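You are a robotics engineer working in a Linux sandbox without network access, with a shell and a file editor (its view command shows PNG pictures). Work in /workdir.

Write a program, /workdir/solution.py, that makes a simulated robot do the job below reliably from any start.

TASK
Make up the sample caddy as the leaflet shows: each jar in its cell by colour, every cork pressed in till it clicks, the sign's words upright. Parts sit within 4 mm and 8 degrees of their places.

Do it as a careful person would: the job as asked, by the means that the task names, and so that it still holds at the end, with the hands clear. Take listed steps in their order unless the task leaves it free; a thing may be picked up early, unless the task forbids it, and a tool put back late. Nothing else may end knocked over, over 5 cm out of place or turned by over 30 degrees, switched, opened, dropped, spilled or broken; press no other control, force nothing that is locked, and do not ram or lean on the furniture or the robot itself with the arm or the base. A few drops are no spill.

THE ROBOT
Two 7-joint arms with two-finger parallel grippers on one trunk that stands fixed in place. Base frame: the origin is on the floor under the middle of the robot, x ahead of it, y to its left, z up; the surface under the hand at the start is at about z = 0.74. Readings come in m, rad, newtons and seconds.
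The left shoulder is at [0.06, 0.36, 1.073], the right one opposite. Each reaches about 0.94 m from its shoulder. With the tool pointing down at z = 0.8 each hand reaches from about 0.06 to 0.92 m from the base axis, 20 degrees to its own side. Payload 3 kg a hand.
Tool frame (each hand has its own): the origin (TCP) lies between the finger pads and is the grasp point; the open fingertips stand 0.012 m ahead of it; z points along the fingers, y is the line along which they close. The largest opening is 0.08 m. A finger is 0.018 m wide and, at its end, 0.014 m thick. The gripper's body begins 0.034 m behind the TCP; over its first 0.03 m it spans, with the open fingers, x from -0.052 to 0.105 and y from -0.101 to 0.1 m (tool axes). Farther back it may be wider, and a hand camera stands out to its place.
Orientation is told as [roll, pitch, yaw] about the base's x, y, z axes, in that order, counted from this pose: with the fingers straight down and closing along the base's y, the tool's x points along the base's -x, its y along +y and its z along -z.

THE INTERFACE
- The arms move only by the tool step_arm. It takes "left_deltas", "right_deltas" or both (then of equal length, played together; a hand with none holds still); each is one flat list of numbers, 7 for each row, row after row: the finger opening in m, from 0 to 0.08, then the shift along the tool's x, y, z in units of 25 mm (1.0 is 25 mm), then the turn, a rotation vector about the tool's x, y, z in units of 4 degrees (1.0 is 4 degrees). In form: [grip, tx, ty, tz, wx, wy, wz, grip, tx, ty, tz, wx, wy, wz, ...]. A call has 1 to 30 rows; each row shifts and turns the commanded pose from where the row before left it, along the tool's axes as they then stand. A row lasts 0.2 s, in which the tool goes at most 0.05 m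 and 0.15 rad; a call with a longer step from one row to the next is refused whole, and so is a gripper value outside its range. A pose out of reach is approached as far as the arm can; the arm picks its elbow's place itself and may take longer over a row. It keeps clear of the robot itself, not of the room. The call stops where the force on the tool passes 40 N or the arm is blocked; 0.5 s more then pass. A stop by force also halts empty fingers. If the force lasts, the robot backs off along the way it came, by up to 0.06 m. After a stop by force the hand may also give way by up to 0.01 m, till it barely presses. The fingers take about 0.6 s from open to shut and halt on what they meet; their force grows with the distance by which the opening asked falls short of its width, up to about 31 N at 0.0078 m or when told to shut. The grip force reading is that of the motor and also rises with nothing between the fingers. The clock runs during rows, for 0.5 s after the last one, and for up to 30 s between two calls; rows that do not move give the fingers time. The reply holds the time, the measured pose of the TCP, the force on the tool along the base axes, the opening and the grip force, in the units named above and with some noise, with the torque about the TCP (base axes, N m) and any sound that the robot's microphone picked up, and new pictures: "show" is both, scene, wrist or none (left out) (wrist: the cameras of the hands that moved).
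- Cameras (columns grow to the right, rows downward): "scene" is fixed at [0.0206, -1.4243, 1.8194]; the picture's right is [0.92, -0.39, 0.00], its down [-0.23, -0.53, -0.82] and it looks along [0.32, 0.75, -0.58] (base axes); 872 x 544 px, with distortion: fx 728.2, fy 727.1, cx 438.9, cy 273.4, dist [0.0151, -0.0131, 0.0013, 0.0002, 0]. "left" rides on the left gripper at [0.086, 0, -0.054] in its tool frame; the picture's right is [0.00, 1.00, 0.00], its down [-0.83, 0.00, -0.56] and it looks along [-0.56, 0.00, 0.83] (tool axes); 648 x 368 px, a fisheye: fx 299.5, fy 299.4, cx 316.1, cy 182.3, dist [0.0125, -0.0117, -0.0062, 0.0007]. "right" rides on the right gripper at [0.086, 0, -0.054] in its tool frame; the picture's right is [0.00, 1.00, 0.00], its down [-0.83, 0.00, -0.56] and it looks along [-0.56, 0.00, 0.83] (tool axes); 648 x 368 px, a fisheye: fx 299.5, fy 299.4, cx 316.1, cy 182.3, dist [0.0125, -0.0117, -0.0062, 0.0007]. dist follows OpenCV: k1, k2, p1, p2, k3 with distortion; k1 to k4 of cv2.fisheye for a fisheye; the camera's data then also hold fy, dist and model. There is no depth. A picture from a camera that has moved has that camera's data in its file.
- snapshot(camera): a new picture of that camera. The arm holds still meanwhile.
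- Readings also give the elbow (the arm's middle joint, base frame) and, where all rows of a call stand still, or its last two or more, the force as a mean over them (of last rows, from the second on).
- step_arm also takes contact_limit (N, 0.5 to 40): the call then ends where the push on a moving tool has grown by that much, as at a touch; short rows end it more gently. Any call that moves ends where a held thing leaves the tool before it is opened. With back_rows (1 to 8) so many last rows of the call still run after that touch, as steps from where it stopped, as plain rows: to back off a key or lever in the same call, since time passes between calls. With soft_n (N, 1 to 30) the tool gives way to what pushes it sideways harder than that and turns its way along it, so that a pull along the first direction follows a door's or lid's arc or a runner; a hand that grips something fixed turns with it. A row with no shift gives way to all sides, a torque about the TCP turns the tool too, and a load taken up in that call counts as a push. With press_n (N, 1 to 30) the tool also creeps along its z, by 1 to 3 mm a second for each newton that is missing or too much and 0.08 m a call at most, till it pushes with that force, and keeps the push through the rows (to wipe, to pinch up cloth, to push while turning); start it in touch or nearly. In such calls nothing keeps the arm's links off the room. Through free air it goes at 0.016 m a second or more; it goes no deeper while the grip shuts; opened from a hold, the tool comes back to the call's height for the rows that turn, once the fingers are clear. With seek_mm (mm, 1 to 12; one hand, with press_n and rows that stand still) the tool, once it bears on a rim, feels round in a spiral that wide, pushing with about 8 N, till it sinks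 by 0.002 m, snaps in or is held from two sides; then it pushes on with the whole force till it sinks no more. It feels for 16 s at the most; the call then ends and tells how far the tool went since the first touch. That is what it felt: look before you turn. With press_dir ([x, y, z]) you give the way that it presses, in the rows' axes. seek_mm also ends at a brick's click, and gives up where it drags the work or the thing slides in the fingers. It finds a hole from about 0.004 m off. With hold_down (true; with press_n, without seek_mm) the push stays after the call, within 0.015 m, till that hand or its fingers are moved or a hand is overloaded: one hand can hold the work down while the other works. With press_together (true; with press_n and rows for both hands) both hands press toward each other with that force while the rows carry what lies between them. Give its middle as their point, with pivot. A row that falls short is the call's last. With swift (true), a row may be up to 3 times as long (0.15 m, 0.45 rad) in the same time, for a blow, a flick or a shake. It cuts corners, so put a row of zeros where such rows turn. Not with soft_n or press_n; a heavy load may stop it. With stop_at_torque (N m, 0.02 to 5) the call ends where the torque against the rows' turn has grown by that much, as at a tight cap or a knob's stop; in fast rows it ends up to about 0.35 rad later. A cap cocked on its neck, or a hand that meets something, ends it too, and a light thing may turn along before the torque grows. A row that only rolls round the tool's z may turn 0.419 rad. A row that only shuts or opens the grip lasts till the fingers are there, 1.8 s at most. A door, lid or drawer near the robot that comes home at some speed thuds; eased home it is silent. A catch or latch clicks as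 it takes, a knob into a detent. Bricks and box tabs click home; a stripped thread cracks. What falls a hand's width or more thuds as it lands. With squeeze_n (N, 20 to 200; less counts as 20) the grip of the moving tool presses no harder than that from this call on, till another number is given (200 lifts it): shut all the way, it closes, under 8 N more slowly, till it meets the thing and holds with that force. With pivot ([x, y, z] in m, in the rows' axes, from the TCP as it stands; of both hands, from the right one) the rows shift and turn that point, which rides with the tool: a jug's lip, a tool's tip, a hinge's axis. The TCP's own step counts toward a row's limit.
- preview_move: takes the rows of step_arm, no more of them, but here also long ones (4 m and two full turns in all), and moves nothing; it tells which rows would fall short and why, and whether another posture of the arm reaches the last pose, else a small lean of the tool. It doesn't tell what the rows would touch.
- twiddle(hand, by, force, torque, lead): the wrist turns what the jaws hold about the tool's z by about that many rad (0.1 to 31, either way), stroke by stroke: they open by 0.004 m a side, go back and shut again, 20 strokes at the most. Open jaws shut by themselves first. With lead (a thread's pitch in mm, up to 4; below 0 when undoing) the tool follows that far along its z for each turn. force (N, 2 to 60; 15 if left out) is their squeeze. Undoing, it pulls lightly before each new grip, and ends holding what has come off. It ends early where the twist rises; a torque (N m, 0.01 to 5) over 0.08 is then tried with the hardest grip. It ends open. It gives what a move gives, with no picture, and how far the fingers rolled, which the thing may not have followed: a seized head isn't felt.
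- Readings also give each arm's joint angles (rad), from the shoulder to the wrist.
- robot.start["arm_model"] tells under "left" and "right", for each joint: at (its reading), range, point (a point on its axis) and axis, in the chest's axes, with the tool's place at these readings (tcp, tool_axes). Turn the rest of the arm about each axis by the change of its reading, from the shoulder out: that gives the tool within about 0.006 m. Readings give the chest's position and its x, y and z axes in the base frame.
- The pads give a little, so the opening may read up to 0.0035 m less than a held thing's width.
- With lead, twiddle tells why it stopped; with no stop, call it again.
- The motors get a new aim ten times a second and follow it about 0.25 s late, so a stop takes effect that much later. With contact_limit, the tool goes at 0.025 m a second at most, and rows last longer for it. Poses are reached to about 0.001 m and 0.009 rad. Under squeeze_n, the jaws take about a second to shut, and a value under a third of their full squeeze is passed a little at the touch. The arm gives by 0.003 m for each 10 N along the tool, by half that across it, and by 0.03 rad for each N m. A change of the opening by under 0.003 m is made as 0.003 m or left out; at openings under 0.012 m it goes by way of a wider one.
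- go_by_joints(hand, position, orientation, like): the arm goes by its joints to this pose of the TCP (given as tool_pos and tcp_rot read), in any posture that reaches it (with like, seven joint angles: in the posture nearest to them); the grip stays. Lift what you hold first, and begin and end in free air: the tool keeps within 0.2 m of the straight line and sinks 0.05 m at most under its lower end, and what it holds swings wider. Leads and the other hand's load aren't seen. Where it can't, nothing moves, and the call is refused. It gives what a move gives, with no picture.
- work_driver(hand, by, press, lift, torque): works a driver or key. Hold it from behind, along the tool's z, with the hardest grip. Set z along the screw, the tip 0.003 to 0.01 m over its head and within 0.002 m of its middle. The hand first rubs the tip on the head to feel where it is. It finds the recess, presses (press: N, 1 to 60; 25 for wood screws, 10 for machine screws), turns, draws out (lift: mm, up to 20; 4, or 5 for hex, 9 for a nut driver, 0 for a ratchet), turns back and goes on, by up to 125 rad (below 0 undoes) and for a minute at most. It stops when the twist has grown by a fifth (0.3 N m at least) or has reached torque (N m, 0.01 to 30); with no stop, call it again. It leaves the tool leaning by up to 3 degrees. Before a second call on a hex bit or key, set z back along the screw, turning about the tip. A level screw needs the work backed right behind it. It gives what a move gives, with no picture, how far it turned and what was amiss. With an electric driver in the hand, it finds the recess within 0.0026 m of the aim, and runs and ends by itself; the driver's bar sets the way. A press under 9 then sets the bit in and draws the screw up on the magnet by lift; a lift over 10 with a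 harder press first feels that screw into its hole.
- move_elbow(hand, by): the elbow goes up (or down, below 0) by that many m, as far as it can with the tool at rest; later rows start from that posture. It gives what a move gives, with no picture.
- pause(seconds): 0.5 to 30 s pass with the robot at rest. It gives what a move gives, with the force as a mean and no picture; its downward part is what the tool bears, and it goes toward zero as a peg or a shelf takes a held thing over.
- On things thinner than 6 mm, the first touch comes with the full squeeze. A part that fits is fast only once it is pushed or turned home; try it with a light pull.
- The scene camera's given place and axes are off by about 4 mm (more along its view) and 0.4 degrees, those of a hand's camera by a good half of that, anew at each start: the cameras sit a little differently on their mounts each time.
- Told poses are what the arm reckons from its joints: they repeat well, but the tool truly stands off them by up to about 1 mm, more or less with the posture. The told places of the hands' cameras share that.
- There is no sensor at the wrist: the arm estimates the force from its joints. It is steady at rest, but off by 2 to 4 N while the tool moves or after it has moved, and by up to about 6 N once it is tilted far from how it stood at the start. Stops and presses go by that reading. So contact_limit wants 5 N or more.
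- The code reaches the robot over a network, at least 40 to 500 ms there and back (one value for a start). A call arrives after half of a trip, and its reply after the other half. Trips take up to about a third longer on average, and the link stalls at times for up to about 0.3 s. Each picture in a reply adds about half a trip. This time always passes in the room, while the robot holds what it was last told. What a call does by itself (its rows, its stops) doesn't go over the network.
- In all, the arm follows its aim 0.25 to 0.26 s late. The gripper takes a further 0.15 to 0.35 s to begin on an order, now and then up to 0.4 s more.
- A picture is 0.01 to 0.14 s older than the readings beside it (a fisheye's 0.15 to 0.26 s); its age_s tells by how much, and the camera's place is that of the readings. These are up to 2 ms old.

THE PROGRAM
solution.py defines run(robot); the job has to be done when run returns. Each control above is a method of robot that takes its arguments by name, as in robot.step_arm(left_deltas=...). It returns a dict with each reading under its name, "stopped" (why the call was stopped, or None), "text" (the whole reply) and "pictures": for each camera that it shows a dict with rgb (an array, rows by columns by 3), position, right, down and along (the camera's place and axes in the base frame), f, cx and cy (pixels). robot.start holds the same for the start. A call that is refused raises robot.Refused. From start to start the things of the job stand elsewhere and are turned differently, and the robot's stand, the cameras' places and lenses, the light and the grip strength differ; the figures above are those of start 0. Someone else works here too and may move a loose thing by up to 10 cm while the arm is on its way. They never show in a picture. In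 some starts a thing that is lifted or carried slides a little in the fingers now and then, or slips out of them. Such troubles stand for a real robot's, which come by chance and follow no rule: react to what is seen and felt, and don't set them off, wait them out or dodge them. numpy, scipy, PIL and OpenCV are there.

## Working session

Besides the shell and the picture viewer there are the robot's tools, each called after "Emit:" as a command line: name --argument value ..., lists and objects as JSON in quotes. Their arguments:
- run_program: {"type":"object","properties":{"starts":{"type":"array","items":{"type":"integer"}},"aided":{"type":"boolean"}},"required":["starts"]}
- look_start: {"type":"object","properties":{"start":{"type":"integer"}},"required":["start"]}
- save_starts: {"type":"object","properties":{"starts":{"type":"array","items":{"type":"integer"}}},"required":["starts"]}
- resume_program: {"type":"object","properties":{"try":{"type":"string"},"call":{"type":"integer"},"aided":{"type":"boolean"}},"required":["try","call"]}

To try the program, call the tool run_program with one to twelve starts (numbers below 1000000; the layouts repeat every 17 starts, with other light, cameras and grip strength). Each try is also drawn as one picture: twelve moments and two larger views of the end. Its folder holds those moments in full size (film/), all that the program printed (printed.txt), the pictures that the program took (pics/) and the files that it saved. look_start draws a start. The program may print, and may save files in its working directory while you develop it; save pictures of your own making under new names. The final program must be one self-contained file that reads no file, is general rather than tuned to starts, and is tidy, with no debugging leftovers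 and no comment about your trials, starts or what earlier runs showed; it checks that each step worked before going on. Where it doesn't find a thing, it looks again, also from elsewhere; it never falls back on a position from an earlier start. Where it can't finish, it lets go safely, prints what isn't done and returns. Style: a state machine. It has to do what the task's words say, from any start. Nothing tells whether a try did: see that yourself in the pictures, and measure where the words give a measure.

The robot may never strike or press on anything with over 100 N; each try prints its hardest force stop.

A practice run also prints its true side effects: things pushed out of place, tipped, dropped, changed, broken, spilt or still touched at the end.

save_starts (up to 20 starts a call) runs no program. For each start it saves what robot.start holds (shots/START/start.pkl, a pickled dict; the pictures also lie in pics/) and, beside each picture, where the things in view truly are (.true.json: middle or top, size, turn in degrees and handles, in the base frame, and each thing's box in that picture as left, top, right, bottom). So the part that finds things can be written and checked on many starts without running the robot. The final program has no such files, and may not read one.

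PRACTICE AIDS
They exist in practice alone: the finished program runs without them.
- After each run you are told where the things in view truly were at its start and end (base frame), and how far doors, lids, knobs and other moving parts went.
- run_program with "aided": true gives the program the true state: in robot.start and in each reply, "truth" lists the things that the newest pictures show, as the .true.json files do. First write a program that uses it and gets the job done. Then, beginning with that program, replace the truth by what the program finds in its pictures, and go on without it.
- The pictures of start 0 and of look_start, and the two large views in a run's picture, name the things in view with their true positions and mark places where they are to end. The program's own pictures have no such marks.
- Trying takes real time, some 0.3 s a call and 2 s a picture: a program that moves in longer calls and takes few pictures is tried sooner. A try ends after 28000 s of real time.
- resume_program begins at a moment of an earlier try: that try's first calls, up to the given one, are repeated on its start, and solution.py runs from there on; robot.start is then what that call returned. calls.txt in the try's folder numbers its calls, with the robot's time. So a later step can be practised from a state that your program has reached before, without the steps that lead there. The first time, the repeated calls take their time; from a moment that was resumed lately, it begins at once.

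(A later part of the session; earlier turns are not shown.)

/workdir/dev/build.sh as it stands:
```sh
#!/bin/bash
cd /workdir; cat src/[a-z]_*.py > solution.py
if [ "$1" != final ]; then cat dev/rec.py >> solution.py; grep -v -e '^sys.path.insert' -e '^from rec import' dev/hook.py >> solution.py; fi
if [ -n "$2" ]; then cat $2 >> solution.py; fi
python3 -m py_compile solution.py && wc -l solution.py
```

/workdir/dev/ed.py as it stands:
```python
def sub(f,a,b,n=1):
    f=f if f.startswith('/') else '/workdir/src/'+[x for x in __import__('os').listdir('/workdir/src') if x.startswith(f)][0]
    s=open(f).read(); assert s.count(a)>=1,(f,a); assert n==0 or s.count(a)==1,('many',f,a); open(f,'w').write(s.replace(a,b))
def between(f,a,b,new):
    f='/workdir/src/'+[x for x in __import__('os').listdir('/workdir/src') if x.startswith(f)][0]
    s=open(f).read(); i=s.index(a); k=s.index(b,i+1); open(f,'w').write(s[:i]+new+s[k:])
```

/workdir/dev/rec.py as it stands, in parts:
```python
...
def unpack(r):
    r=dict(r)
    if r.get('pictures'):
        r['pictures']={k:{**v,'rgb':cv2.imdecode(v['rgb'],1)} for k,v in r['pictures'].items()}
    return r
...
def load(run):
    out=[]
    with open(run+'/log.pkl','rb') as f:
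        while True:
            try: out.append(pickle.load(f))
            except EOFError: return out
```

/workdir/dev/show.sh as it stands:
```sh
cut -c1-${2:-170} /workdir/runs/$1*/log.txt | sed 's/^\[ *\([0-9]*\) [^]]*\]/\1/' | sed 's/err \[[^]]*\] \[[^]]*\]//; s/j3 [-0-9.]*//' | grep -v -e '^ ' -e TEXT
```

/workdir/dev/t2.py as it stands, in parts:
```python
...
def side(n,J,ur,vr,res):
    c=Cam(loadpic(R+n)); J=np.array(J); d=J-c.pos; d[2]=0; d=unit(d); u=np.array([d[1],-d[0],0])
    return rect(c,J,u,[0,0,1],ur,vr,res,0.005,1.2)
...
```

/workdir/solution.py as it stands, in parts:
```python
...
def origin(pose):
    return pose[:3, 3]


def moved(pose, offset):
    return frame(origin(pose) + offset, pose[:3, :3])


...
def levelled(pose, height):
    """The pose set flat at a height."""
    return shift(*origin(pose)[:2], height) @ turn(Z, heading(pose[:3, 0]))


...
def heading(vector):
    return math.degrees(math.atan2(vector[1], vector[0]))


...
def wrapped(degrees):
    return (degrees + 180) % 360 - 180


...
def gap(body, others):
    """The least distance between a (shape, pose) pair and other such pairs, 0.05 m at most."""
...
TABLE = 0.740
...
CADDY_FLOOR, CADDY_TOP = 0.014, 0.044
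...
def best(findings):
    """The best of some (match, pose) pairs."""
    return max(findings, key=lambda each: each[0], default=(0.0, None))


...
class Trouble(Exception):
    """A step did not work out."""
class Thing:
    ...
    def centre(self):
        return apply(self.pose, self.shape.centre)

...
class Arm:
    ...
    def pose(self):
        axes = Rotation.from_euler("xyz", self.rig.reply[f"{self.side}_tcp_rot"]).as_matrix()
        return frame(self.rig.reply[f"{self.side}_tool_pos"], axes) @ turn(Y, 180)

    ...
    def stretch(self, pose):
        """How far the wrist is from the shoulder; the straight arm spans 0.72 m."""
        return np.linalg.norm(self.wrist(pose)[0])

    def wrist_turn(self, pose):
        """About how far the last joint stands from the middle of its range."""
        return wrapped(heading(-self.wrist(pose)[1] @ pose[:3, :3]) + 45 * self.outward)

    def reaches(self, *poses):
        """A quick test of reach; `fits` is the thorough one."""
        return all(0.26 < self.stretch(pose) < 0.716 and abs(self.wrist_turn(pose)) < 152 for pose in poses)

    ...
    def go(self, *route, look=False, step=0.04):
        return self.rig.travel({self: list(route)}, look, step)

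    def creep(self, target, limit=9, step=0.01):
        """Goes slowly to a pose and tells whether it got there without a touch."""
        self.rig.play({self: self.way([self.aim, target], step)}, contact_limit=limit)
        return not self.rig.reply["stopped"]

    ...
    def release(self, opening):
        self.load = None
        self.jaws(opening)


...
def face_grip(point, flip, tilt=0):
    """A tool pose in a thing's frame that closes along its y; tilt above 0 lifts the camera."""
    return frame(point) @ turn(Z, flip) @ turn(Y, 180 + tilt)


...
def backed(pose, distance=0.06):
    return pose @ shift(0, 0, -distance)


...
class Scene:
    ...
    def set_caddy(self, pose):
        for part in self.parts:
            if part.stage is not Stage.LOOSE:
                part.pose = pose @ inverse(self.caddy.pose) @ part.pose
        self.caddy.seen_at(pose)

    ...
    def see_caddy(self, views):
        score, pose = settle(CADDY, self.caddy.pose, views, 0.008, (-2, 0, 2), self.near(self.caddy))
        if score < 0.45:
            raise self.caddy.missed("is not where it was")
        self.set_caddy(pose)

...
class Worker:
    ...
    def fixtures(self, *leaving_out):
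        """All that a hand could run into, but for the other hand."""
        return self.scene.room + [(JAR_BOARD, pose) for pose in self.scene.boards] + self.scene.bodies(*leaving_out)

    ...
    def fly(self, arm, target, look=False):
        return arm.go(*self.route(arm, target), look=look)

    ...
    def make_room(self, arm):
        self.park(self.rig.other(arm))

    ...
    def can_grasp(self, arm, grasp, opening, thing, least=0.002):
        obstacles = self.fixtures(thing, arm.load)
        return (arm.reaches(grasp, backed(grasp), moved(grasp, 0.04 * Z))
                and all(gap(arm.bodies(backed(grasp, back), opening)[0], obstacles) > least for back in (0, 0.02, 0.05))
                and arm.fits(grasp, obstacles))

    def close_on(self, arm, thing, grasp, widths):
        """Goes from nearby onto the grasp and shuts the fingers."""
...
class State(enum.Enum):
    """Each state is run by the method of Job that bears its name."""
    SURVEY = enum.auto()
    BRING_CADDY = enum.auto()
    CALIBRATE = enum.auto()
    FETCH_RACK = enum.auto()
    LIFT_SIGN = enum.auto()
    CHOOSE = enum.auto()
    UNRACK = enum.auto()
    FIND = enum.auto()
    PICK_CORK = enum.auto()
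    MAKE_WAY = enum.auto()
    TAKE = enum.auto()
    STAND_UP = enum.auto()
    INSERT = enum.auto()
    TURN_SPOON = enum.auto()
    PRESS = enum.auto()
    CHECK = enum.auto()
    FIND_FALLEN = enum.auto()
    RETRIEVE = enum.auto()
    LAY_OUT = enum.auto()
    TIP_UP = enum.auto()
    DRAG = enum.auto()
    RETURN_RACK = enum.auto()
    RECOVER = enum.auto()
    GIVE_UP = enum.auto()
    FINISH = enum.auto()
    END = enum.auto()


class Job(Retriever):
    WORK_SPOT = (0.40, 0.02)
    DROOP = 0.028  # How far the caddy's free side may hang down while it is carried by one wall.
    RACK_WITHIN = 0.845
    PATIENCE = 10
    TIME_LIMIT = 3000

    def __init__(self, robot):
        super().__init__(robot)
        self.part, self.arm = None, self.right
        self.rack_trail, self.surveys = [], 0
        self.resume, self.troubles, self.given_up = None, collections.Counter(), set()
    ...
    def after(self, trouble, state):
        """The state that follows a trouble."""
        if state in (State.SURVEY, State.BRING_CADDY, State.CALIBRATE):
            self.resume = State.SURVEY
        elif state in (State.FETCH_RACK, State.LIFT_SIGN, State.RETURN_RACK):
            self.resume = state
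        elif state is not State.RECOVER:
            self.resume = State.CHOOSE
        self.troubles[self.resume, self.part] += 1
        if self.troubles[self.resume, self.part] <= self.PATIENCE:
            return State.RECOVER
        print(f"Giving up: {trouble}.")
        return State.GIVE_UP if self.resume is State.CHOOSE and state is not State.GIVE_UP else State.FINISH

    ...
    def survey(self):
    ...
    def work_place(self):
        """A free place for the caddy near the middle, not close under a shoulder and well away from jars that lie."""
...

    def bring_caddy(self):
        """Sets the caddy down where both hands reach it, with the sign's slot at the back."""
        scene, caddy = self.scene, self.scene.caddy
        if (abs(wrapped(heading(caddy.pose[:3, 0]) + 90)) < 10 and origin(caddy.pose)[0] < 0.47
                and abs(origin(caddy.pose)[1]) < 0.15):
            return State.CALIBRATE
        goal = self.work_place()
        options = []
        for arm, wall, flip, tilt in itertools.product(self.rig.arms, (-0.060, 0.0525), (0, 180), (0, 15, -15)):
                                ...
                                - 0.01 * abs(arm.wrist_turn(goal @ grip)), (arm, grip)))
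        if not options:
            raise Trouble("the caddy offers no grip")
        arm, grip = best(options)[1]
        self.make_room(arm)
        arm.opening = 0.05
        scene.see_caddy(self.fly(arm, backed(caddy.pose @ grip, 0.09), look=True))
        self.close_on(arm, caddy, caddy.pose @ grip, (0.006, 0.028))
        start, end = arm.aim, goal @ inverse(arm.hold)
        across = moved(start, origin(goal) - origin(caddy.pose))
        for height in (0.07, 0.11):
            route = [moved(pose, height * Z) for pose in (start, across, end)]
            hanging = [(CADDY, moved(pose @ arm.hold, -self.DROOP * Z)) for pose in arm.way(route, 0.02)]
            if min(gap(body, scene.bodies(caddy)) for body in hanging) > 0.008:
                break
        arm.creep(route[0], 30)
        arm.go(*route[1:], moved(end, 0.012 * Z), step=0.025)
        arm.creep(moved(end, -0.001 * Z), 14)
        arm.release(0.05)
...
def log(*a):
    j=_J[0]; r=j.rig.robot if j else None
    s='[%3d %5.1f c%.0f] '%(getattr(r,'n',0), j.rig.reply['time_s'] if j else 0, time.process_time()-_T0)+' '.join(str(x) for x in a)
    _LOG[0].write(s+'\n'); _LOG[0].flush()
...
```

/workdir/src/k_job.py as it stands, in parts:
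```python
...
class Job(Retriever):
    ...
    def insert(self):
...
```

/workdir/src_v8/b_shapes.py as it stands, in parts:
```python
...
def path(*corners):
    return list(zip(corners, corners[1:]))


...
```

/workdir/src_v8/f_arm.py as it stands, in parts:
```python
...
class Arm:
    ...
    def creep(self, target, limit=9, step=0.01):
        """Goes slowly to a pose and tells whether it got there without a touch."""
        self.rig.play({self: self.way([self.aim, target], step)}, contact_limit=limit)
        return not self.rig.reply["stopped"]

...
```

```bash
cd /workdir; for s in 214 162; do echo "=== $s"; awk '/== fetch_rack/{exit} {print}' runs/034_start$s/log.txt | grep -v "settle\|round 0\|cork 0" | sed 's/j3 [-0-9.]*//; s/contact_limit/cl/' | cut -c1-235 | head -90; done
```

```text
=== 214
[  0   0.0 c0] PLAN {'spoon': 10}
[  0   0.0 c0] == survey 
[  1   3.4 c0]   play l 6 L  [455.0 120.2 1000.0] err [0.0 0.2 0.0] [0.00 0.03 0.00] w 80.0 F [-0.3, 0.6, -2.3]  
[  1   3.4 c0]   play r 10 L  [454.9 -419.7 1000.0] err [-0.1 0.3 0.0] [-0.00 0.09 0.11] w 80.0 F [-0.2, -0.6, -0.9]  
[  2   6.9 c0]   play l 9 L  [699.6 120.1 1000.0] err [-0.4 0.1 0.0] [0.00 0.03 0.00] w 80.0 F [-1.5, -0.2, -0.4]  
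[  2   6.9 c0]   play r 9 L  [699.9 -419.6 999.9] err [-0.1 0.4 -0.1] [-0.00 0.09 0.11] w 80.0 F [-0.2, 0.8, -0.6]  
[  3  10.6 c0]   play l 10 L  [699.7 400.1 999.9] err [-0.3 0.1 -0.1] [0.11 0.03 -0.02] w 80.0 F [-0.4, -0.7, -1.0]  
[  3  10.6 c0]   play r 10 L  [699.7 -140.1 999.9] err [-0.3 -0.1 -0.1] [-0.00 0.09 0.11] w 80.0 F [0.6, 1.4, 0.2]  
[  4  14.1 c0]   play l 9 L  [455.1 399.9 999.5] err [0.1 -0.1 -0.5] [0.11 0.03 -0.02] w 80.0 F [-2.1, -0.2, -1.0]  
[  4  14.1 c0]   play r 9 L  [454.8 -140.0 1000.1] err [-0.2 0.0 0.1] [-0.00 0.09 0.00] w 80.0 F [-0.3, 0.5, -0.4]  
[  4  14.1 c9] == bring_caddy 
[  5  25.9 c9]   play r 11   [470.2 -450.1 1020.1] err [0.2 -0.1 0.1] [0.01 0.26 0.27] w 80.0 F [-0.2, 2.5, -1.2]  
[  6  31.4 c9]   play l 16 L  [657.6 3.6 865.7] err [-0.4 0.0 -0.3] [-0.13 -0.10 -0.05] w 50.0 F [-0.9, 0.1, -1.7]  
[  6  31.4 c9]   see_caddy  | vs truth [1.1 0.7 0.0] tilt 0 yaw -98.0
[  7  32.8 c9]   play l 2   [661.3 6.0 807.3] err [-0.3 -0.5 1.3] [-0.13 -0.10 -0.26] w 50.0 F [-1.4, -0.3, -0.2]  
[  8  34.8 c9]   play l 4  {'cl': 9} [661.6 6.7 776.1] err [0.0 0.2 0.1] [-0.02 -0.11 -0.26] w 50.0 F [-0.7, -0.5, -1.4]  
[  9  36.3 c9]   play l 1   [660.4 7.0 775.8] err [-1.2 0.5 -0.2] [-0.02 -0.11 0.26] w 10.1 F [-4.0, -0.1, -0.9]  
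[ 10  40.7 c9]   play l 8  {'cl': 30} [661.6 6.1 845.4] err [0.0 -0.4 -0.6] [-0.12 0.37 -0.15] w 12.7 F [-1.8, 0.2, -12.7]   | vs truth [4.2 0.3 10.1] tilt 9 yaw -98.0
[ 11  42.7 c9] TROUBLE the caddy has slipped out of the fingers
[ 11  42.7 c9] == recover 
[ 12  45.5 c9]   play l 6  {'cl': 25} [495.2 13.7 897.2] err [0.1 0.3 -0.2] [0.02 0.11 -0.00] w 0.0 F [-0.8, 0.9, -2.7]  
[ 12  45.5 c9]     TEXT ['heard: thud']
[ 12  45.5 c9] == survey 
[ 13  51.1 c9]   play l 17 L  [439.7 120.7 1028.9] err [-0.3 0.7 -1.1] [-0.16 0.10 -0.04] w 0.0 F [-0.9, 0.1, -1.2]  
[ 13  51.1 c9]   play r 12 L  [440.4 -420.5 1030.8] err [0.4 -0.5 0.8] [0.16 -0.02 0.10] w 80.0 F [0.6, 1.2, -2.3]  
[ 14  54.5 c10]   play l 8 L  [659.5 120.5 1029.1] err [-0.5 0.5 -0.9] [-0.16 0.10 0.07] w 0.0 F [-1.1, -1.2, -1.6]  
[ 14  54.5 c10]   play r 8 L  [660.0 -419.6 1029.5] err [0.0 0.4 -0.5] [0.16 -0.02 0.21] w 80.0 F [-0.2, 0.1, -2.3]  
[ 15  58.3 c10]   play l 10 L  [659.5 400.6 1028.8] err [-0.5 0.6 -1.2] [-0.10 0.21 -0.07] w 0.0 F [-3.4, -1.1, -0.2]  
[ 15  58.3 c10]   play r 10 L  [659.0 -139.8 1029.8] err [-1.0 0.2 -0.2] [-0.10 0.38 0.05] w 80.0 F [0.4, 0.8, -0.7]  
[ 16  61.7 c10]   play l 8 L  [439.6 400.5 1028.4] err [-0.4 0.5 -1.6] [-0.10 0.21 -0.07] w 0.0 F [-3.4, -1.2, -2.2]  
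[ 16  61.7 c10]   play r 8 L  [439.0 -140.5 1030.2] err [-1.0 -0.5 0.2] [-0.10 0.38 0.05] w 80.0 F [0.0, -1.1, -1.0]  
[ 16  61.7 c20] == bring_caddy 
[ 17  75.2 c20]   play l 12   [469.5 370.7 1019.3] err [-0.5 0.7 -0.7] [0.05 0.03 -0.22] w 0.0 F [-2.8, 0.3, -2.6]  
[ 18  80.0 c20]   play r 15 L  [624.9 -4.1 865.4] err [-1.3 0.7 -0.6] [0.05 0.40 0.14] w 50.0 F [-0.3, 0.3, 0.2]  
[ 18  80.0 c20]   see_caddy  | vs truth [1.4 -2.2 0.0] tilt 0 yaw -97.0
[ 19  81.4 c20]   play r 2   [627.2 -4.6 806.1] err [0.0 0.0 0.0] [0.05 0.40 0.26] w 50.0 F [0.5, 0.1, 0.1]  
[ 20  83.3 c20]   play r 4  {'cl': 9} [629.7 -5.5 775.7] err [0.1 -0.0 -0.3] [0.05 0.40 0.26] w 50.0 F [-0.4, 0.4, 1.1]  
[ 21  85.2 c20]   play r 1   [629.0 -5.1 775.7] err [-0.6 0.4 -0.3] [0.03 0.28 0.37] w 25.5 F [-2.7, 0.6, 0.9]  
[ 22  88.8 c20]   play r 8  {'cl': 30} [630.6 -5.2 844.9] err [1.0 0.3 -1.1] [0.15 0.27 0.37] w 25.5 F [-0.4, 0.2, -11.4]   | vs truth [1.0 -2.3 -0.8] tilt 0 yaw -97.0
[ 23  92.2 c20]   play r 13   [453.1 11.5 787.9] err [1.2 -0.8 0.2] [0.23 0.40 -0.07] w 25.5 F [0.6, 1.3, -10.3]   | vs truth [1.1 -2.7 -0.4] tilt 1 yaw -90.0
[ 24  93.5 c20]   play r 2  {'cl': 14} [453.1 11.8 775.5] err [1.2 -0.5 0.8] [-0.00 0.23 0.39] w 25.6 F [0.8, 0.1, -10.0]   | vs truth [1.1 -1.9 0.0] tilt 0 yaw -89.0
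[ 25  94.8 c20]   play r 1   [452.3 11.5 775.3] err [0.4 -0.8 0.6] [0.05 0.23 0.44] w 49.6 F [0.3, 0.1, -0.2]  
[ 26  96.2 c20]   play r 2   [452.5 11.2 835.2] err [0.3 -1.1 0.5] [-0.00 0.29 0.44] w 49.6 F [1.0, 1.0, 1.0]  
[ 26  96.2 c20] == calibrate 
[ 27 100.2 c20]   play r 11 L  [392.9 23.9 882.0] err [0.5 -0.5 0.5] [-0.04 0.16 -0.11] w 79.6 F [1.0, 0.8, -0.3]  
[ 28 104.4 c20]   play r 13 L  [402.8 28.1 881.9] err [0.5 -0.4 0.4] [0.10 0.39 0.29] w 79.6 F [0.1, -0.2, 0.2]  
[ 29 108.7 c20]   play r 14 L  [409.7 17.6 882.2] err [1.0 -0.9 0.7] [-0.12 0.31 0.32] w 79.6 F [0.3, 2.6, 0.5]  
[ 29 108.7 c21]     mount [0.91 1.82 0.47] [-0.09 0.05 0.04] [400.5 21.3 740.0] tilt 0.0 yaw -89.4
[ 30 113.6 c21]   play r 15   [473.2 -450.9 1021.1] err [0.0 0.0 0.0] [0.30 0.29 -0.01] w 79.6 F [-0.5, 2.7, -0.6]  
[ 31 118.7 c21]   play l 15 L  [392.6 17.0 879.7] err [-0.3 0.1 -1.8] [0.10 0.06 -0.00] w 79.6 F [-1.0, 0.1, -1.9]  
[ 32 122.9 c21]   play l 13 L  [402.4 13.2 880.2] err [-0.4 0.4 -1.3] [-0.16 0.14 -0.11] w 79.6 F [-2.3, 0.5, -0.4]  
[ 33 127.2 c22]   play l 14 L  [409.1 23.0 879.9] err [-0.1 0.1 -1.6] [-0.26 0.13 -0.20] w 79.6 F [-1.3, -0.2, -2.2]  
[ 33 127.2 c22]     mount [0.71 0.37 4.11] [-0.19 0.05 0.02] [399.7 21.9 740.0] tilt 0.0 yaw -89.5
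=== 162
[  0   0.0 c0] PLAN {'spoon': 8}
[  0   0.0 c0] == survey 
[  1   3.0 c0]   play l 6 L  [454.6 120.1 999.6] err [-0.4 0.1 -0.4] [0.11 -0.08 -0.08] w 80.0 F [-2.2, 0.7, -0.3]  
[  1   3.0 c0]   play r 8 L  [455.2 -420.1 1000.1] err [0.2 -0.1 0.1] [-0.11 -0.20 0.14] w 80.0 F [-0.2, -0.3, -0.2]  
[  2   6.5 c0]   play l 9 L  [699.5 119.9 1000.0] err [-0.5 -0.1 0.0] [-0.00 -0.08 -0.06] w 80.0 F [-0.1, -0.1, -0.4]  
[  2   6.5 c0]   play r 9 L  [699.7 -420.2 999.4] err [-0.3 -0.2 -0.6] [-0.11 0.09 0.14] w 80.0 F [-0.2, -0.5, 0.3]  
[  3  10.1 c0]   play l 10 L  [699.7 399.9 999.8] err [-0.3 -0.1 -0.2] [0.11 -0.08 -0.08] w 80.0 F [-0.9, -0.8, -0.2]  
[  3  10.1 c0]   play r 10 L  [699.6 -139.7 999.8] err [-0.4 0.3 -0.2] [-0.00 -0.03 0.00] w 80.0 F [0.0, 0.4, 0.3]  
[  4  13.6 c0]   play l 9 L  [454.9 399.9 999.4] err [-0.1 -0.1 -0.6] [0.11 -0.08 -0.08] w 80.0 F [-1.6, 0.5, -1.5]  
[  4  13.6 c0]   play r 9 L  [455.2 -140.0 999.4] err [0.2 0.0 -0.6] [-0.00 -0.03 0.00] w 80.0 F [0.5, -0.6, 0.2]  
[  4  13.6 c9] == bring_caddy 
[  5  25.7 c9]   play r 11   [469.8 -450.3 1020.1] err [-0.2 -0.3 0.1] [-0.26 0.01 0.22] w 80.0 F [0.0, -0.7, -0.4]  
[  6  30.6 c9]   play l 15 L  [687.5 -41.2 865.9] err [-0.3 -0.6 -0.1] [0.12 -0.23 0.02] w 49.9 F [-1.9, 0.3, 0.0]  
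[  6  30.6 c9]   see_caddy  | vs truth [-1.2 0.8 0.0] tilt 0 yaw -90.0
[  7  32.0 c9]   play l 2   [684.2 -39.6 806.8] err [-0.6 -0.4 0.8] [0.12 -0.23 0.23] w 49.9 F [-0.3, -0.2, -0.1]  
[  8  34.0 c9]   play l 4  {'cl': 9} [684.2 -39.6 776.1] err [-0.6 -0.4 0.1] [0.17 -0.23 0.22] w 49.9 F [0.2, 1.5, -0.8]  
[  9  35.5 c9]   play l 1   [685.1 -39.3 776.2] err [0.3 -0.1 0.2] [0.06 -0.00 -0.00] w 9.9 F [5.2, -0.5, -0.8]  
[ 10  39.3 c9] TROUBLE the caddy has slipped out of the fingers
[ 10  39.3 c9] == recover 
[ 11  42.1 c10]   play l 6  {'cl': 25} [685.3 -39.7 893.7] err [0.0 0.0 0.0] [0.00 0.00 0.00] w 0.0 F [-0.5, 2.4, -0.8]  
[ 11  42.1 c10] == survey 
[ 12  46.8 c10]   play l 16 L  [439.6 119.3 1030.3] err [-0.4 -0.7 0.3] [-0.10 0.10 0.22] w 0.0 F [-0.8, 1.0, -0.4]  
[ 12  46.8 c10]   play r 12 L  [439.6 -420.0 1030.4] err [-0.4 0.0 0.4] [-0.16 -0.31 0.07] w 80.0 F [0.2, -0.1, 0.3]  
[ 13  50.1 c10]   play l 8 L  [659.4 119.8 1030.5] err [-0.6 -0.2 0.5] [-0.10 0.10 0.16] w 0.0 F [-0.2, -0.1, -1.0]  
[ 13  50.1 c10]   play r 8 L  [659.1 -419.3 1030.1] err [-0.9 0.7 0.1] [-0.21 -0.19 0.10] w 80.0 F [-0.3, -0.8, -0.8]  
[ 14  53.9 c10]   play l 10 L  [658.4 400.1 1030.5] err [-1.6 0.1 0.5] [-0.10 0.10 0.16] w 0.0 F [0.9, 1.0, -1.7]  
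[ 14  53.9 c10]   play r 10 L  [659.4 -139.8 1029.4] err [-0.6 0.2 -0.6] [-0.21 -0.19 0.10] w 80.0 F [0.5, -1.1, -0.1]  
[ 15  57.3 c10]   play l 8 L  [439.4 399.2 1030.5] err [-0.6 -0.8 0.5] [-0.10 0.10 0.16] w 0.0 F [0.2, 1.2, -2.1]  
[ 15  57.3 c10]   play r 8 L  [439.7 -140.6 1029.1] err [-0.3 -0.6 -0.9] [-0.21 -0.19 0.21] w 80.0 F [0.8, -1.0, -0.5]  
[ 15  57.3 c18] == bring_caddy 
[ 16  69.3 c19]   play r 12   [470.2 -450.2 1020.0] err [0.2 -0.2 0.0] [-0.20 0.11 0.10] w 80.0 F [0.1, 0.7, -0.6]  
[ 17  74.5 c19]   play l 16 L  [673.8 -44.0 866.3] err [0.7 0.5 0.3] [0.29 0.01 0.19] w 50.2 F [-0.2, 0.9, -0.5]  
[ 17  74.5 c19]   see_caddy  | vs truth [-1.3 1.4 0.0] tilt 0 yaw -89.0
[ 18  76.0 c19]   play l 2   [670.9 -41.3 806.0] err [0.1 0.2 0.0] [0.29 0.00 0.16] w 50.2 F [-1.6, 2.1, -0.4]  
[ 19  78.0 c19]   play l 4  {'cl': 9} [671.3 -41.2 776.5] err [0.5 0.3 0.5] [0.29 0.00 0.05] w 50.2 F [-0.6, 0.6, -1.1]  
[ 20  79.7 c19]   play l 1   [671.4 -41.1 776.7] err [0.6 0.4 0.7] [0.23 0.00 0.05] w 9.9 F [-0.3, 0.6, -1.1]  
[ 21  83.7 c19] TROUBLE the caddy has slipped out of the fingers
[ 21  83.7 c19] == recover 
[ 22  86.5 c19]   play l 6  {'cl': 25} [670.9 -40.9 896.6] err [0.0 0.0 0.0] [0.00 0.00 0.00] w 0.0 F [-0.1, 0.8, 1.1]  
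[ 22  86.5 c19] == survey 
[ 23  91.9 c19]   play l 20 L  [520.4 118.6 1001.1] err [0.0 0.0 0.0] [0.08 -0.11 -0.11] w 0.0 F [0.9, 0.9, -1.8]  
[ 23  91.9 c19]   play r 6 L  [519.9 -420.4 999.9] err [-0.1 -0.4 -0.1] [0.11 0.04 0.10] w 80.0 F [0.3, -0.1, -0.6]  
[ 24  95.0 c19]   play l 7 L  [719.9 120.6 999.8] err [-0.1 0.6 -0.2] [0.08 -0.11 -0.11] w 0.0 F [0.0, 1.0, -1.9]  
[ 24  95.0 c19]   play r 7 L  [719.7 -419.7 999.1] err [-0.3 0.3 -0.9] [-0.02 0.03 0.01] w 80.0 F [0.5, -0.3, -0.3]  
[ 25  98.9 c19]   play l 10 L  [719.8 400.9 1001.5] err [-0.2 0.9 1.5] [0.08 -0.11 -0.11] w 0.0 F [0.2, 1.3, -1.0]  
[ 25  98.9 c19]   play r 10 L  [719.2 -139.8 999.1] err [-0.8 0.2 -0.9] [-0.02 0.03 0.01] w 80.0 F [0.2, -0.2, 0.7]  
[ 26 102.0 c20]   play l 7 L  [519.8 400.3 1002.1] err [0.0 0.0 0.0] [0.24 0.14 -0.05] w 0.0 F [-0.8, 2.6, -1.1]  
[ 26 102.0 c20]   play r 7 L  [519.2 -140.4 999.3] err [-0.8 -0.4 -0.7] [0.01 -0.02 0.07] w 80.0 F [0.3, -0.6, 0.2]  
[ 26 102.0 c27] == bring_caddy 
[ 27 113.1 c28]   play r 10   [468.9 -450.0 1020.6] err [-1.1 -0.0 0.6] [-0.15 0.09 -0.01] w 80.0 F [0.2, 0.6, -0.2]  
[ 28 119.2 c28]   play l 20 L  [657.8 -48.4 863.1] err [0.0 0.0 0.0] [0.51 0.15 -0.20] w 49.9 F [1.0, 2.0, -1.6]  
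[ 28 119.2 c28]   see_caddy  | vs truth [-0.6 1.5 0.0] tilt 0 yaw -86.0
[ 29 120.5 c28]   play l 2   [657.2 -45.9 807.1] err [0.2 0.3 1.1] [0.62 0.15 -0.03] w 49.9 F [-2.3, 1.5, 0.3]  
[ 30 122.5 c28]   play l 4  {'cl': 9} [656.6 -46.0 776.5] err [-0.4 0.2 0.5] [0.62 0.15 -0.03] w 49.9 F [-0.1, 0.5, 0.2]  
[ 31 124.2 c28]   play l 1   [657.3 -45.7 776.5] err [0.3 0.5 0.5] [0.51 0.03 -0.03] w 9.9 F [2.6, 1.4, 1.1]  
[ 32 126.2 c28] TROUBLE the caddy has slipped out of the fingers
[ 32 126.2 c28] == recover 
[ 33 128.9 c28]   play l 6  {'cl': 25} [656.6 -45.7 860.2] err [-0.2 -0.3 0.3] [-0.00 -0.00 0.00] w 0.0 F [-1.9, 2.4, -2.3]  
[ 33 128.9 c28] == survey 
[ 34 133.6 c28]   play l 10 L  [520.1 119.0 1000.5] err [0.1 -1.0 0.5] [0.17 -0.15 0.12] w 0.0 F [0.4, 1.4, 1.3]  
[ 34 133.6 c28]   play r 16 L  [519.1 -420.4 1000.1] err [-0.9 -0.4 0.1] [-0.14 -0.00 0.13] w 80.0 F [0.2, 0.4, 0.7]  
[ 35 136.8 c28]   play l 7 L  [719.2 119.6 999.3] err [-0.8 -0.4 -0.7] [0.17 -0.15 0.12] w 0.0 F [0.5, 2.1, -1.8]  
[ 35 136.8 c28]   play r 7 L  [718.8 -420.9 999.7] err [-1.2 -0.9 -0.3] [-0.07 0.09 0.13] w 80.0 F [0.7, 0.5, 0.2]  
[ 36 140.6 c28]   play l 10 L  [720.1 399.2 999.6] err [0.1 -0.8 -0.4] [0.08 -0.08 0.08] w 0.0 F [-1.5, 1.0, -2.3]  
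[ 36 140.6 c28]   play r 10 L  [719.6 -140.6 998.6] err [-0.4 -0.6 -1.4] [0.02 0.03 0.11] w 80.0 F [1.1, 1.0, 0.4]  
[ 37 143.7 c28]   play l 7 L  [520.4 399.4 1000.2] err [0.4 -0.6 0.2] [0.08 -0.08 0.08] w 0.0 F [-0.8, 2.6, -0.8]  
[ 37 143.7 c28]   play r 7 L  [519.5 -140.1 999.3] err [-0.5 -0.1 -0.7] [-0.15 0.08 0.03] w 80.0 F [0.7, 0.7, 0.0]  
[ 37 143.7 c36] == bring_caddy 
[ 38 156.1 c36]   play r 16   [469.5 -450.5 1020.3] err [-0.5 -0.5 0.3] [-0.19 0.24 0.10] w 80.0 F [0.7, -0.1, -0.6]  
[ 39 161.2 c37]   play l 15 L  [654.4 -47.1 865.7] err [0.4 -0.4 -0.3] [0.00 0.00 0.18] w 50.2 F [-1.9, 1.3, 0.5]  
[ 39 161.2 c37]   see_caddy  | vs truth [-1.6 0.8 0.0] tilt 0 yaw -86.0
[ 40 162.5 c37]   play l 2   [651.3 -46.4 805.8] err [0.2 -0.4 -0.2] [0.11 0.01 -0.19] w 50.2 F [-0.3, 3.5, 2.1]  
[ 41 164.5 c37]   play l 4  {'cl': 9} [651.3 -46.1 775.2] err [0.2 -0.1 -0.8] [0.11 0.01 -0.08] w 50.2 F [-0.6, 0.2, -0.3]  
[ 42 166.0 c37]   play l 1   [651.3 -46.1 775.4] err [0.2 -0.1 -0.6] [0.00 0.00 -0.08] w 0.0 F [-0.5, 0.1, -0.3]  
[ 43 167.6 c37]   play l 1   [651.3 -46.1 775.4] err [0.2 -0.1 -0.6] [0.00 0.00 -0.08] w 49.9 F [-0.5, 0.2, -0.3]  
[ 44 168.9 c37]   play l 2   [651.2 -46.4 836.1] err [0.1 -0.4 0.1] [0.00 0.00 -0.08] w 49.9 F [-1.3, 1.9, -0.8]  
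[ 44 168.9 c37] TROUBLE the caddy did not come between the fingers
[ 44 168.9 c37] == recover 
[ 45 171.9 c37]   play l 6  {'cl': 25} [651.7 -46.2 885.4] err [0.6 -0.2 -0.6] [0.00 0.00 -0.08] w 49.9 F [-0.1, 2.0, -1.1]  
[ 45 171.9 c37] == survey 
[ 46 176.3 c37]   play l 15 L  [455.3 119.8 999.9] err [0.3 -0.2 -0.1] [0.00 0.09 -0.23] w 49.9 F [-0.7, 1.0, -0.9]  
[ 46 176.3 c37]   play r 11 L  [455.1 -420.6 1000.0] err [0.1 -0.6 0.0] [-0.39 0.20 -0.15] w 80.0 F [0.9, -1.3, -0.8]  
[ 47 179.9 c37]   play l 9 L  [699.5 119.9 999.7] err [-0.5 -0.1 -0.3] [-0.11 0.09 -0.21] w 49.9 F [-2.2, 0.0, -3.0]  
[ 47 179.9 c37]   play r 9 L  [699.6 -420.0 999.6] err [-0.4 0.0 -0.4] [-0.39 0.20 -0.15] w 80.0 F [0.1, -0.2, 0.0]  
[ 48 183.7 c37]   play l 10 L  [700.0 399.4 999.9] err [0.0 -0.6 -0.1] [-0.11 0.09 -0.21] w 49.9 F [-0.6, 1.4, -1.2]  
[ 48 183.7 c37]   play r 10 L  [699.5 -140.1 998.7] err [-0.5 -0.1 -1.3] [-0.28 0.20 -0.17] w 80.0 F [-0.4, -0.4, -0.1]  
[ 49 187.2 c37]   play l 9 L  [455.1 399.5 999.6] err [0.1 -0.5 -0.4] [-0.11 0.09 -0.21] w 49.9 F [0.1, 0.8, -0.5]  
[ 49 187.2 c37]   play r 9 L  [455.1 -140.9 999.1] err [0.1 -0.9 -0.9] [-0.28 0.20 -0.17] w 80.0 F [0.0, 0.0, 0.2]  
[ 49 187.2 c45] == bring_caddy 
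[ 50 198.6 c46]   play l 11   [469.7 369.7 1020.4] err [-0.3 -0.3 0.4] [-0.01 -0.21 0.01] w 49.9 F [-2.5, 1.5, -1.6]  
```

```bash
cd /workdir; python3 - <<'E'
import sys; sys.path.insert(0,'dev')
from rec import load
import numpy as np
for s in (214,):
    L=load('runs/034_start%d'%s)
    for i,l in enumerate(L[:34]):
        tr=l[2].get('truth') or []
        print(i,l[2].get('time_s'),[(np.round(np.array(t['centre'])*1000).astype(int).tolist(),t['tilt']) for t in tr if 'cork' in t['name'] or 'caddy' in t['name']], l[2].get('text','').partition('heard:')[2][:40].replace('\n',' '))
E
```

```text
0 0.0 [([721, 5, 762], 0), ([925, -236, 751], 0), ([774, -437, 755], 63), ([907, -325, 751], 0), ([729, -336, 759], 0)] 
1 3.4 [([721, 5, 762], 0), ([925, -236, 751], 0), ([774, -437, 755], 63), ([907, -325, 751], 0), ([729, -336, 759], 0)] 
2 6.9 [([721, 5, 762], 0), ([925, -236, 751], 0), ([774, -437, 755], 63), ([907, -325, 751], 0), ([729, -336, 759], 0)] 
3 10.6 [([721, 5, 762], 0), ([925, -236, 751], 0), ([774, -437, 755], 63), ([907, -325, 751], 0), ([729, -336, 759], 0)] 
4 14.1 [([721, 5, 762], 0), ([925, -236, 751], 0), ([774, -437, 755], 63), ([907, -325, 751], 0), ([729, -336, 759], 0)] 
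5 25.9 [([721, 5, 762], 0), ([925, -236, 751], 0), ([774, -437, 755], 63), ([907, -325, 751], 0), ([729, -336, 759], 0)] 
6 31.4 [([721, 5, 762], 0), ([925, -236, 751], 0), ([774, -437, 755], 63), ([907, -325, 751], 0), ([729, -336, 759], 0)] 
7 32.8 [([721, 5, 762], 0), ([925, -236, 751], 0), ([774, -437, 755], 63), ([907, -325, 751], 0), ([729, -336, 759], 0)] 
8 34.8 [([721, 5, 762], 0), ([925, -236, 751], 0), ([774, -437, 755], 63), ([907, -325, 751], 0), ([729, -336, 759], 0)] 
9 36.3 [([721, 5, 762], 0), ([925, -236, 751], 0), ([774, -437, 755], 63), ([907, -325, 751], 0), ([729, -336, 759], 0)] 
10 40.7 [([719, 4, 821], 9), ([925, -236, 751], 0), ([774, -437, 755], 63), ([907, -325, 751], 0), ([729, -336, 759], 0)] 
11 42.7 [([577, 11, 762], 0), ([925, -236, 751], 0), ([774, -437, 755], 63), ([907, -325, 751], 0), ([729, -336, 759], 0)] 
12 45.5 [([577, 11, 762], 0), ([925, -236, 751], 0), ([774, -437, 755], 63), ([907, -325, 751], 0), ([729, -336, 759], 0)]  thud
13 51.1 [([577, 11, 762], 0), ([925, -236, 751], 0), ([774, -437, 755], 63), ([907, -325, 751], 0), ([729, -336, 759], 0)] 
14 54.5 [([577, 11, 762], 0), ([925, -236, 751], 0), ([774, -437, 755], 63), ([907, -325, 751], 0), ([729, -336, 759], 0)] 
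15 58.3 [([577, 11, 762], 0), ([925, -236, 751], 0), ([774, -437, 755], 63), ([907, -325, 751], 0), ([729, -336, 759], 0)] 
16 61.7 [([577, 11, 762], 0), ([925, -236, 751], 0), ([774, -437, 755], 63), ([907, -325, 751], 0), ([729, -336, 759], 0)] 
17 75.2 [([577, 11, 762], 0), ([925, -236, 751], 0), ([774, -437, 755], 63), ([907, -325, 751], 0), ([729, -336, 759], 0)] 
18 80.0 [([577, 11, 762], 0), ([925, -236, 751], 0), ([774, -437, 755], 63), ([907, -325, 751], 0), ([729, -336, 759], 0)] 
19 81.4 [([577, 11, 762], 0), ([925, -236, 751], 0), ([774, -437, 755], 63), ([907, -325, 751], 0), ([729, -336, 759], 0)] 
20 83.3 [([577, 11, 762], 0), ([925, -236, 751], 0), ([774, -437, 755], 63), ([907, -325, 751], 0), ([729, -336, 759], 0)] 
21 85.2 [([578, 11, 762], 0), ([925, -236, 751], 0), ([774, -437, 755], 63), ([907, -325, 751], 0), ([729, -336, 759], 0)] 
22 88.8 [([579, 11, 832], 0), ([925, -236, 751], 0), ([774, -437, 755], 63), ([907, -325, 751], 0), ([729, -336, 759], 0)] 
23 92.2 [([400, 22, 775], 1), ([925, -236, 751], 0), ([774, -437, 755], 63), ([907, -325, 751], 0), ([729, -336, 759], 0)] 
24 93.5 [([400, 21, 762], 0), ([925, -236, 751], 0), ([774, -437, 755], 63), ([907, -325, 751], 0), ([729, -336, 759], 0)] 
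25 94.8 [([400, 22, 762], 0), ([925, -236, 751], 0), ([774, -437, 755], 63), ([907, -325, 751], 0), ([729, -336, 759], 0)] 
26 96.2 [([400, 22, 762], 0), ([925, -236, 751], 0), ([774, -437, 755], 63), ([907, -325, 751], 0), ([729, -336, 759], 0)] 
27 100.2 [([400, 22, 762], 0), ([925, -236, 751], 0), ([774, -437, 755], 63), ([907, -325, 751], 0), ([729, -336, 759], 0)] 
28 104.4 [([400, 22, 762], 0), ([925, -236, 751], 0), ([774, -437, 755], 63), ([907, -325, 751], 0), ([729, -336, 759], 0)] 
29 108.7 [([400, 22, 762], 0), ([925, -236, 751], 0), ([774, -437, 755], 63), ([907, -325, 751], 0), ([729, -336, 759], 0)] 
30 113.6 [([400, 22, 762], 0), ([925, -236, 751], 0), ([774, -437, 755], 63), ([907, -325, 751], 0), ([729, -336, 759], 0)] 
31 118.7 [([400, 22, 762], 0), ([925, -236, 751], 0), ([774, -437, 755], 63), ([907, -325, 751], 0), ([729, -336, 759], 0), ([286, 217, 16], 94)] 
32 122.9 [([400, 22, 762], 0), ([925, -236, 751], 0), ([774, -437, 755], 63), ([907, -325, 751], 0), ([729, -336, 759], 0), ([286, 217, 16], 94)] 
33 127.2 [([400, 22, 762], 0), ([925, -236, 751], 0), ([774, -437, 755], 63), ([907, -325, 751], 0), ([729, -336, 759], 0)] 
```

```bash
cd /workdir/dev; python3 - <<'E'
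from ed import *
between('k_','    def bring_caddy(self):','        start, end = arm.aim','''    def caddy_grip(self, wall, goal):
        """The best (arm, grip) on one of the caddy's long walls that can take it to a goal, or None."""
        caddy, options = self.scene.caddy, []
        for arm, flip, tilt in itertools.product(self.rig.arms, (0, 180), (0, 15, -15)):
            grip = face_grip((0.008, wall, CADDY_TOP - 0.008), flip, tilt)
            if arm.reaches(goal @ grip) and self.can_grasp(arm, caddy.pose @ grip, 0.05, caddy):
                options.append((-abs(tilt) - 100 * max(0.68, arm.stretch(caddy.pose @ grip))
                                - 0.01 * abs(arm.wrist_turn(goal @ grip)), (arm, grip)))
        return best(options)[1] if options else None

    def take_caddy(self, arm, grip):
        caddy = self.scene.caddy
        self.make_room(arm)
        arm.opening = 0.05
        self.scene.see_caddy(self.fly(arm, backed(caddy.pose @ grip, 0.09), look=True))
        self.close_on(arm, caddy, caddy.pose @ grip, (0.006, 0.028))

    def draw_caddy(self):
        """Slides the caddy a little nearer; its thin wall is good for that, but not for lifting it."""
        caddy, step = self.scene.caddy, -0.035 * X
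        found = self.caddy_grip(self.THIN_WALL, moved(caddy.pose, step))
        if found is None or caddy.centre[0] < 0.45:
            raise Trouble("the caddy offers no grip")
        arm, grip = found
        self.take_caddy(arm, grip)
        slid = arm.creep(moved(arm.aim, step + 0.002 * Z), 25)
        arm.release(0.05)
        self.scene.set_caddy(levelled(caddy.pose, TABLE))
        self.scene.see_caddy(arm.go(backed(arm.aim, 0.09), look=True))
        if not slid:
            raise Trouble("the caddy does not slide")
        return State.BRING_CADDY

    def bring_caddy(self):
        """Carries the caddy by its thick wall to where both hands reach it, with the sign's slot at the back."""
        scene, caddy = self.scene, self.scene.caddy
        if (abs(wrapped(heading(caddy.pose[:3, 0]) + 90)) < 10 and origin(caddy.pose)[0] < 0.47
                and abs(origin(caddy.pose)[1]) < 0.15):
            return State.CALIBRATE
        goal = self.work_place()
        found = self.caddy_grip(self.THICK_WALL, goal)
        if found is None:
            return State.DRAW_CADDY
        arm, grip = found
        self.take_caddy(arm, grip)
''')
sub('k_','''    BRING_CADDY = enum.auto()
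''','''    DRAW_CADDY = enum.auto()
    BRING_CADDY = enum.auto()
''')
sub('k_','(State.SURVEY, State.BRING_CADDY, State.CALIBRATE)','(State.SURVEY, State.DRAW_CADDY, State.BRING_CADDY, State.CALIBRATE)')
sub('k_','''    DROOP = 0.028  # How far the caddy's free side may hang down while it is carried by one wall.
''','''    THIN_WALL, THICK_WALL = -0.060, 0.0525
    DROOP = 0.01  # How far the caddy's free side may hang down while it is carried by one wall.
''')
sub('k_','for height in (0.07, 0.11):','for height in (0.05, 0.09):')
E
cd /workdir; bash dev/build.sh final
cat > /tmp/chk.py <<'E'
import sys; sys.path.insert(0,'/workdir/dev'); sys.path.insert(0,'/workdir')
import pickle
from rec import unpack
from solution import *
class R:
    Refused=KeyError
    def __init__(s,run):
        f=open(run+'/log.pkl','rb'); s.L=[pickle.load(f) for _ in range(5)]; s.start=unpack(s.L[0][2]); s.n=0
    def step_arm(s,**k): s.n+=1; return unpack(s.L[s.n][2])
for run in sys.argv[1:]:
    j=Job(R(run)); j.survey(); c=j.scene.caddy; p0=c.pose; goal=j.work_place(); out=[]
    for k in range(6):
        f=j.caddy_grip(j.THICK_WALL,goal)
        if f: out.append('thick %s st%.3f'%(f[0].side,f[0].stretch(c.pose@f[1]))); break
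        f=j.caddy_grip(j.THIN_WALL,moved(c.pose,-0.035*X)); out.append(f and f[0].side[0]); c.pose=moved(c.pose,-0.035*X)
        out.append('gap%.0f'%(1000*gap(c.body,j.fixtures(c)[1:])))
    print(int(run[-3:])%17,np.round(origin(p0)[:2],3),round(heading(p0[:3,0])),np.round(origin(goal)[:2],2),out,flush=True)
E
(timeout 100 python3 /tmp/chk.py runs/032_start{180,179,177,184,175,182,174,178} &  timeout 100 python3 /tmp/chk.py runs/032_start{185,176,181,183} runs/031_start{169,170,171,172,173}; wait)
for r in runs/03[0124]_start*; do awk '/== bring_caddy/{f=1} /== calibrate/{exit} f' $r/log.txt | grep "'cl\|contact_limit': 30" | grep "limit': 30" | head -1 | sed 's/.* w \([0-9]*\)\..*tilt \([0-9]*\).*/w\1:t\2/'; done | tr '\n' ' '; echo
for s in 156 180 217; do echo "== $s"; grep "TROUBLE\|^.\{0,24\}== \|seat spin" runs/034_start$s/log.txt | sed 's/^\[ *\([0-9]*\) [^]]*\]/\1/' | cut -c1-90 | tail -22 | tr '\n' '|'; echo; done
```

```text
2715 solution.py
10 [0.72  0.005] -99 [0.4  0.02] ['thick right st0.710']
15 [0.747 0.066] -90 [0.4  0.02] ['thick left st0.700']
9 [ 0.743 -0.032] -90 [0.4  0.02] ['thick right st0.703']
6 [0.723 0.015] 171 [0.4  0.02] ['thick right st0.642']
11 [0.707 0.06 ] -5 [0.4  0.02] ['thick left st0.624']
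7 [ 0.767 -0.027] -110 [0.4  0.02] ['thick right st0.700']
14 [0.729 0.118] -75 [0.4  0.11] ['thick left st0.677']
13 [0.706 0.112] 49 [0.39 0.02] ['thick left st0.566']
5 [0.714 0.013] -34 [0.4  0.02] ['thick left st0.673']
16 [0.778 0.092] 178 [0.44 0.02] ['thick left st0.694']
w11:t6 w25:t0 w25:t0 w10:t1 w12:t9 w10:t0 w25:t0 w25:t0 w10:t2 w25:t0 w13:t10 w9:t0 w25:t1 w25:t0 w25:t0 w9:t1 w9:t0 w9:t1 w25:t0 w25:t0 w10:t3 w10:t1 w11:t7 w25:t0 w25:t0 w11:t4 w25:t0 w9:t0 w12:t8 w25:t0 w25:t0 w25:t0 w9:t1 w10:t1 w12:t9 w12:t9 w12:t8 w10:t1 w12:t9 w25:t0 
== 156
4 == bring_caddy |14 == calibrate |21 == fetch_rack |29 == unrack spoon|35 == insert spoon|35   seat spin 0|37 TROUBLE the spoon has slipped out of the fingers|37 == recover spoon|38 == find_fallen spoon|40 == retrieve spoon|47 == insert spoon|47   seat spin -45|53 TROUBLE the spoon does not go in|53 == recover spoon|54 == insert spoon|54   seat spin -45|60 TROUBLE the spoon does not go in|60 == recover spoon|61 == insert spoon|61   seat spin -45|67 TROUBLE the spoon does not go in|67 == recover spoon|
== 180
0 == survey |4 == bring_caddy |14 == calibrate |21 == fetch_rack |21 == unrack spoon|27 == insert spoon|27   seat spin 0|29 TROUBLE the spoon has slipped out of the fingers|29 == recover spoon|30 == find_fallen spoon|32 == retrieve spoon|40 TROUBLE the spoon did not come between the fingers|40 == recover spoon|41 == find_fallen spoon|43 == retrieve spoon|45 == lay_out spoon|45 TROUBLE the spoon offers no grip|45 == recover spoon|46 == find_fallen spoon|48 == retrieve spoon|56 TROUBLE the spoon did not come between the fingers|56 == recover spoon|
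== 217
0 == survey |4 == bring_caddy |15 == calibrate |25 == fetch_rack |25 == unrack spoon|31 == insert spoon|31   seat spin 0|33 TROUBLE the spoon has slipped out of the fingers|33 == recover spoon|34 == find_fallen spoon|36 == retrieve spoon|43 == insert spoon|43   seat spin -45|50 == turn_spoon spoon|55 == insert spoon|55   seat spin 0|62 == press spoon|62 == check spoon|
```

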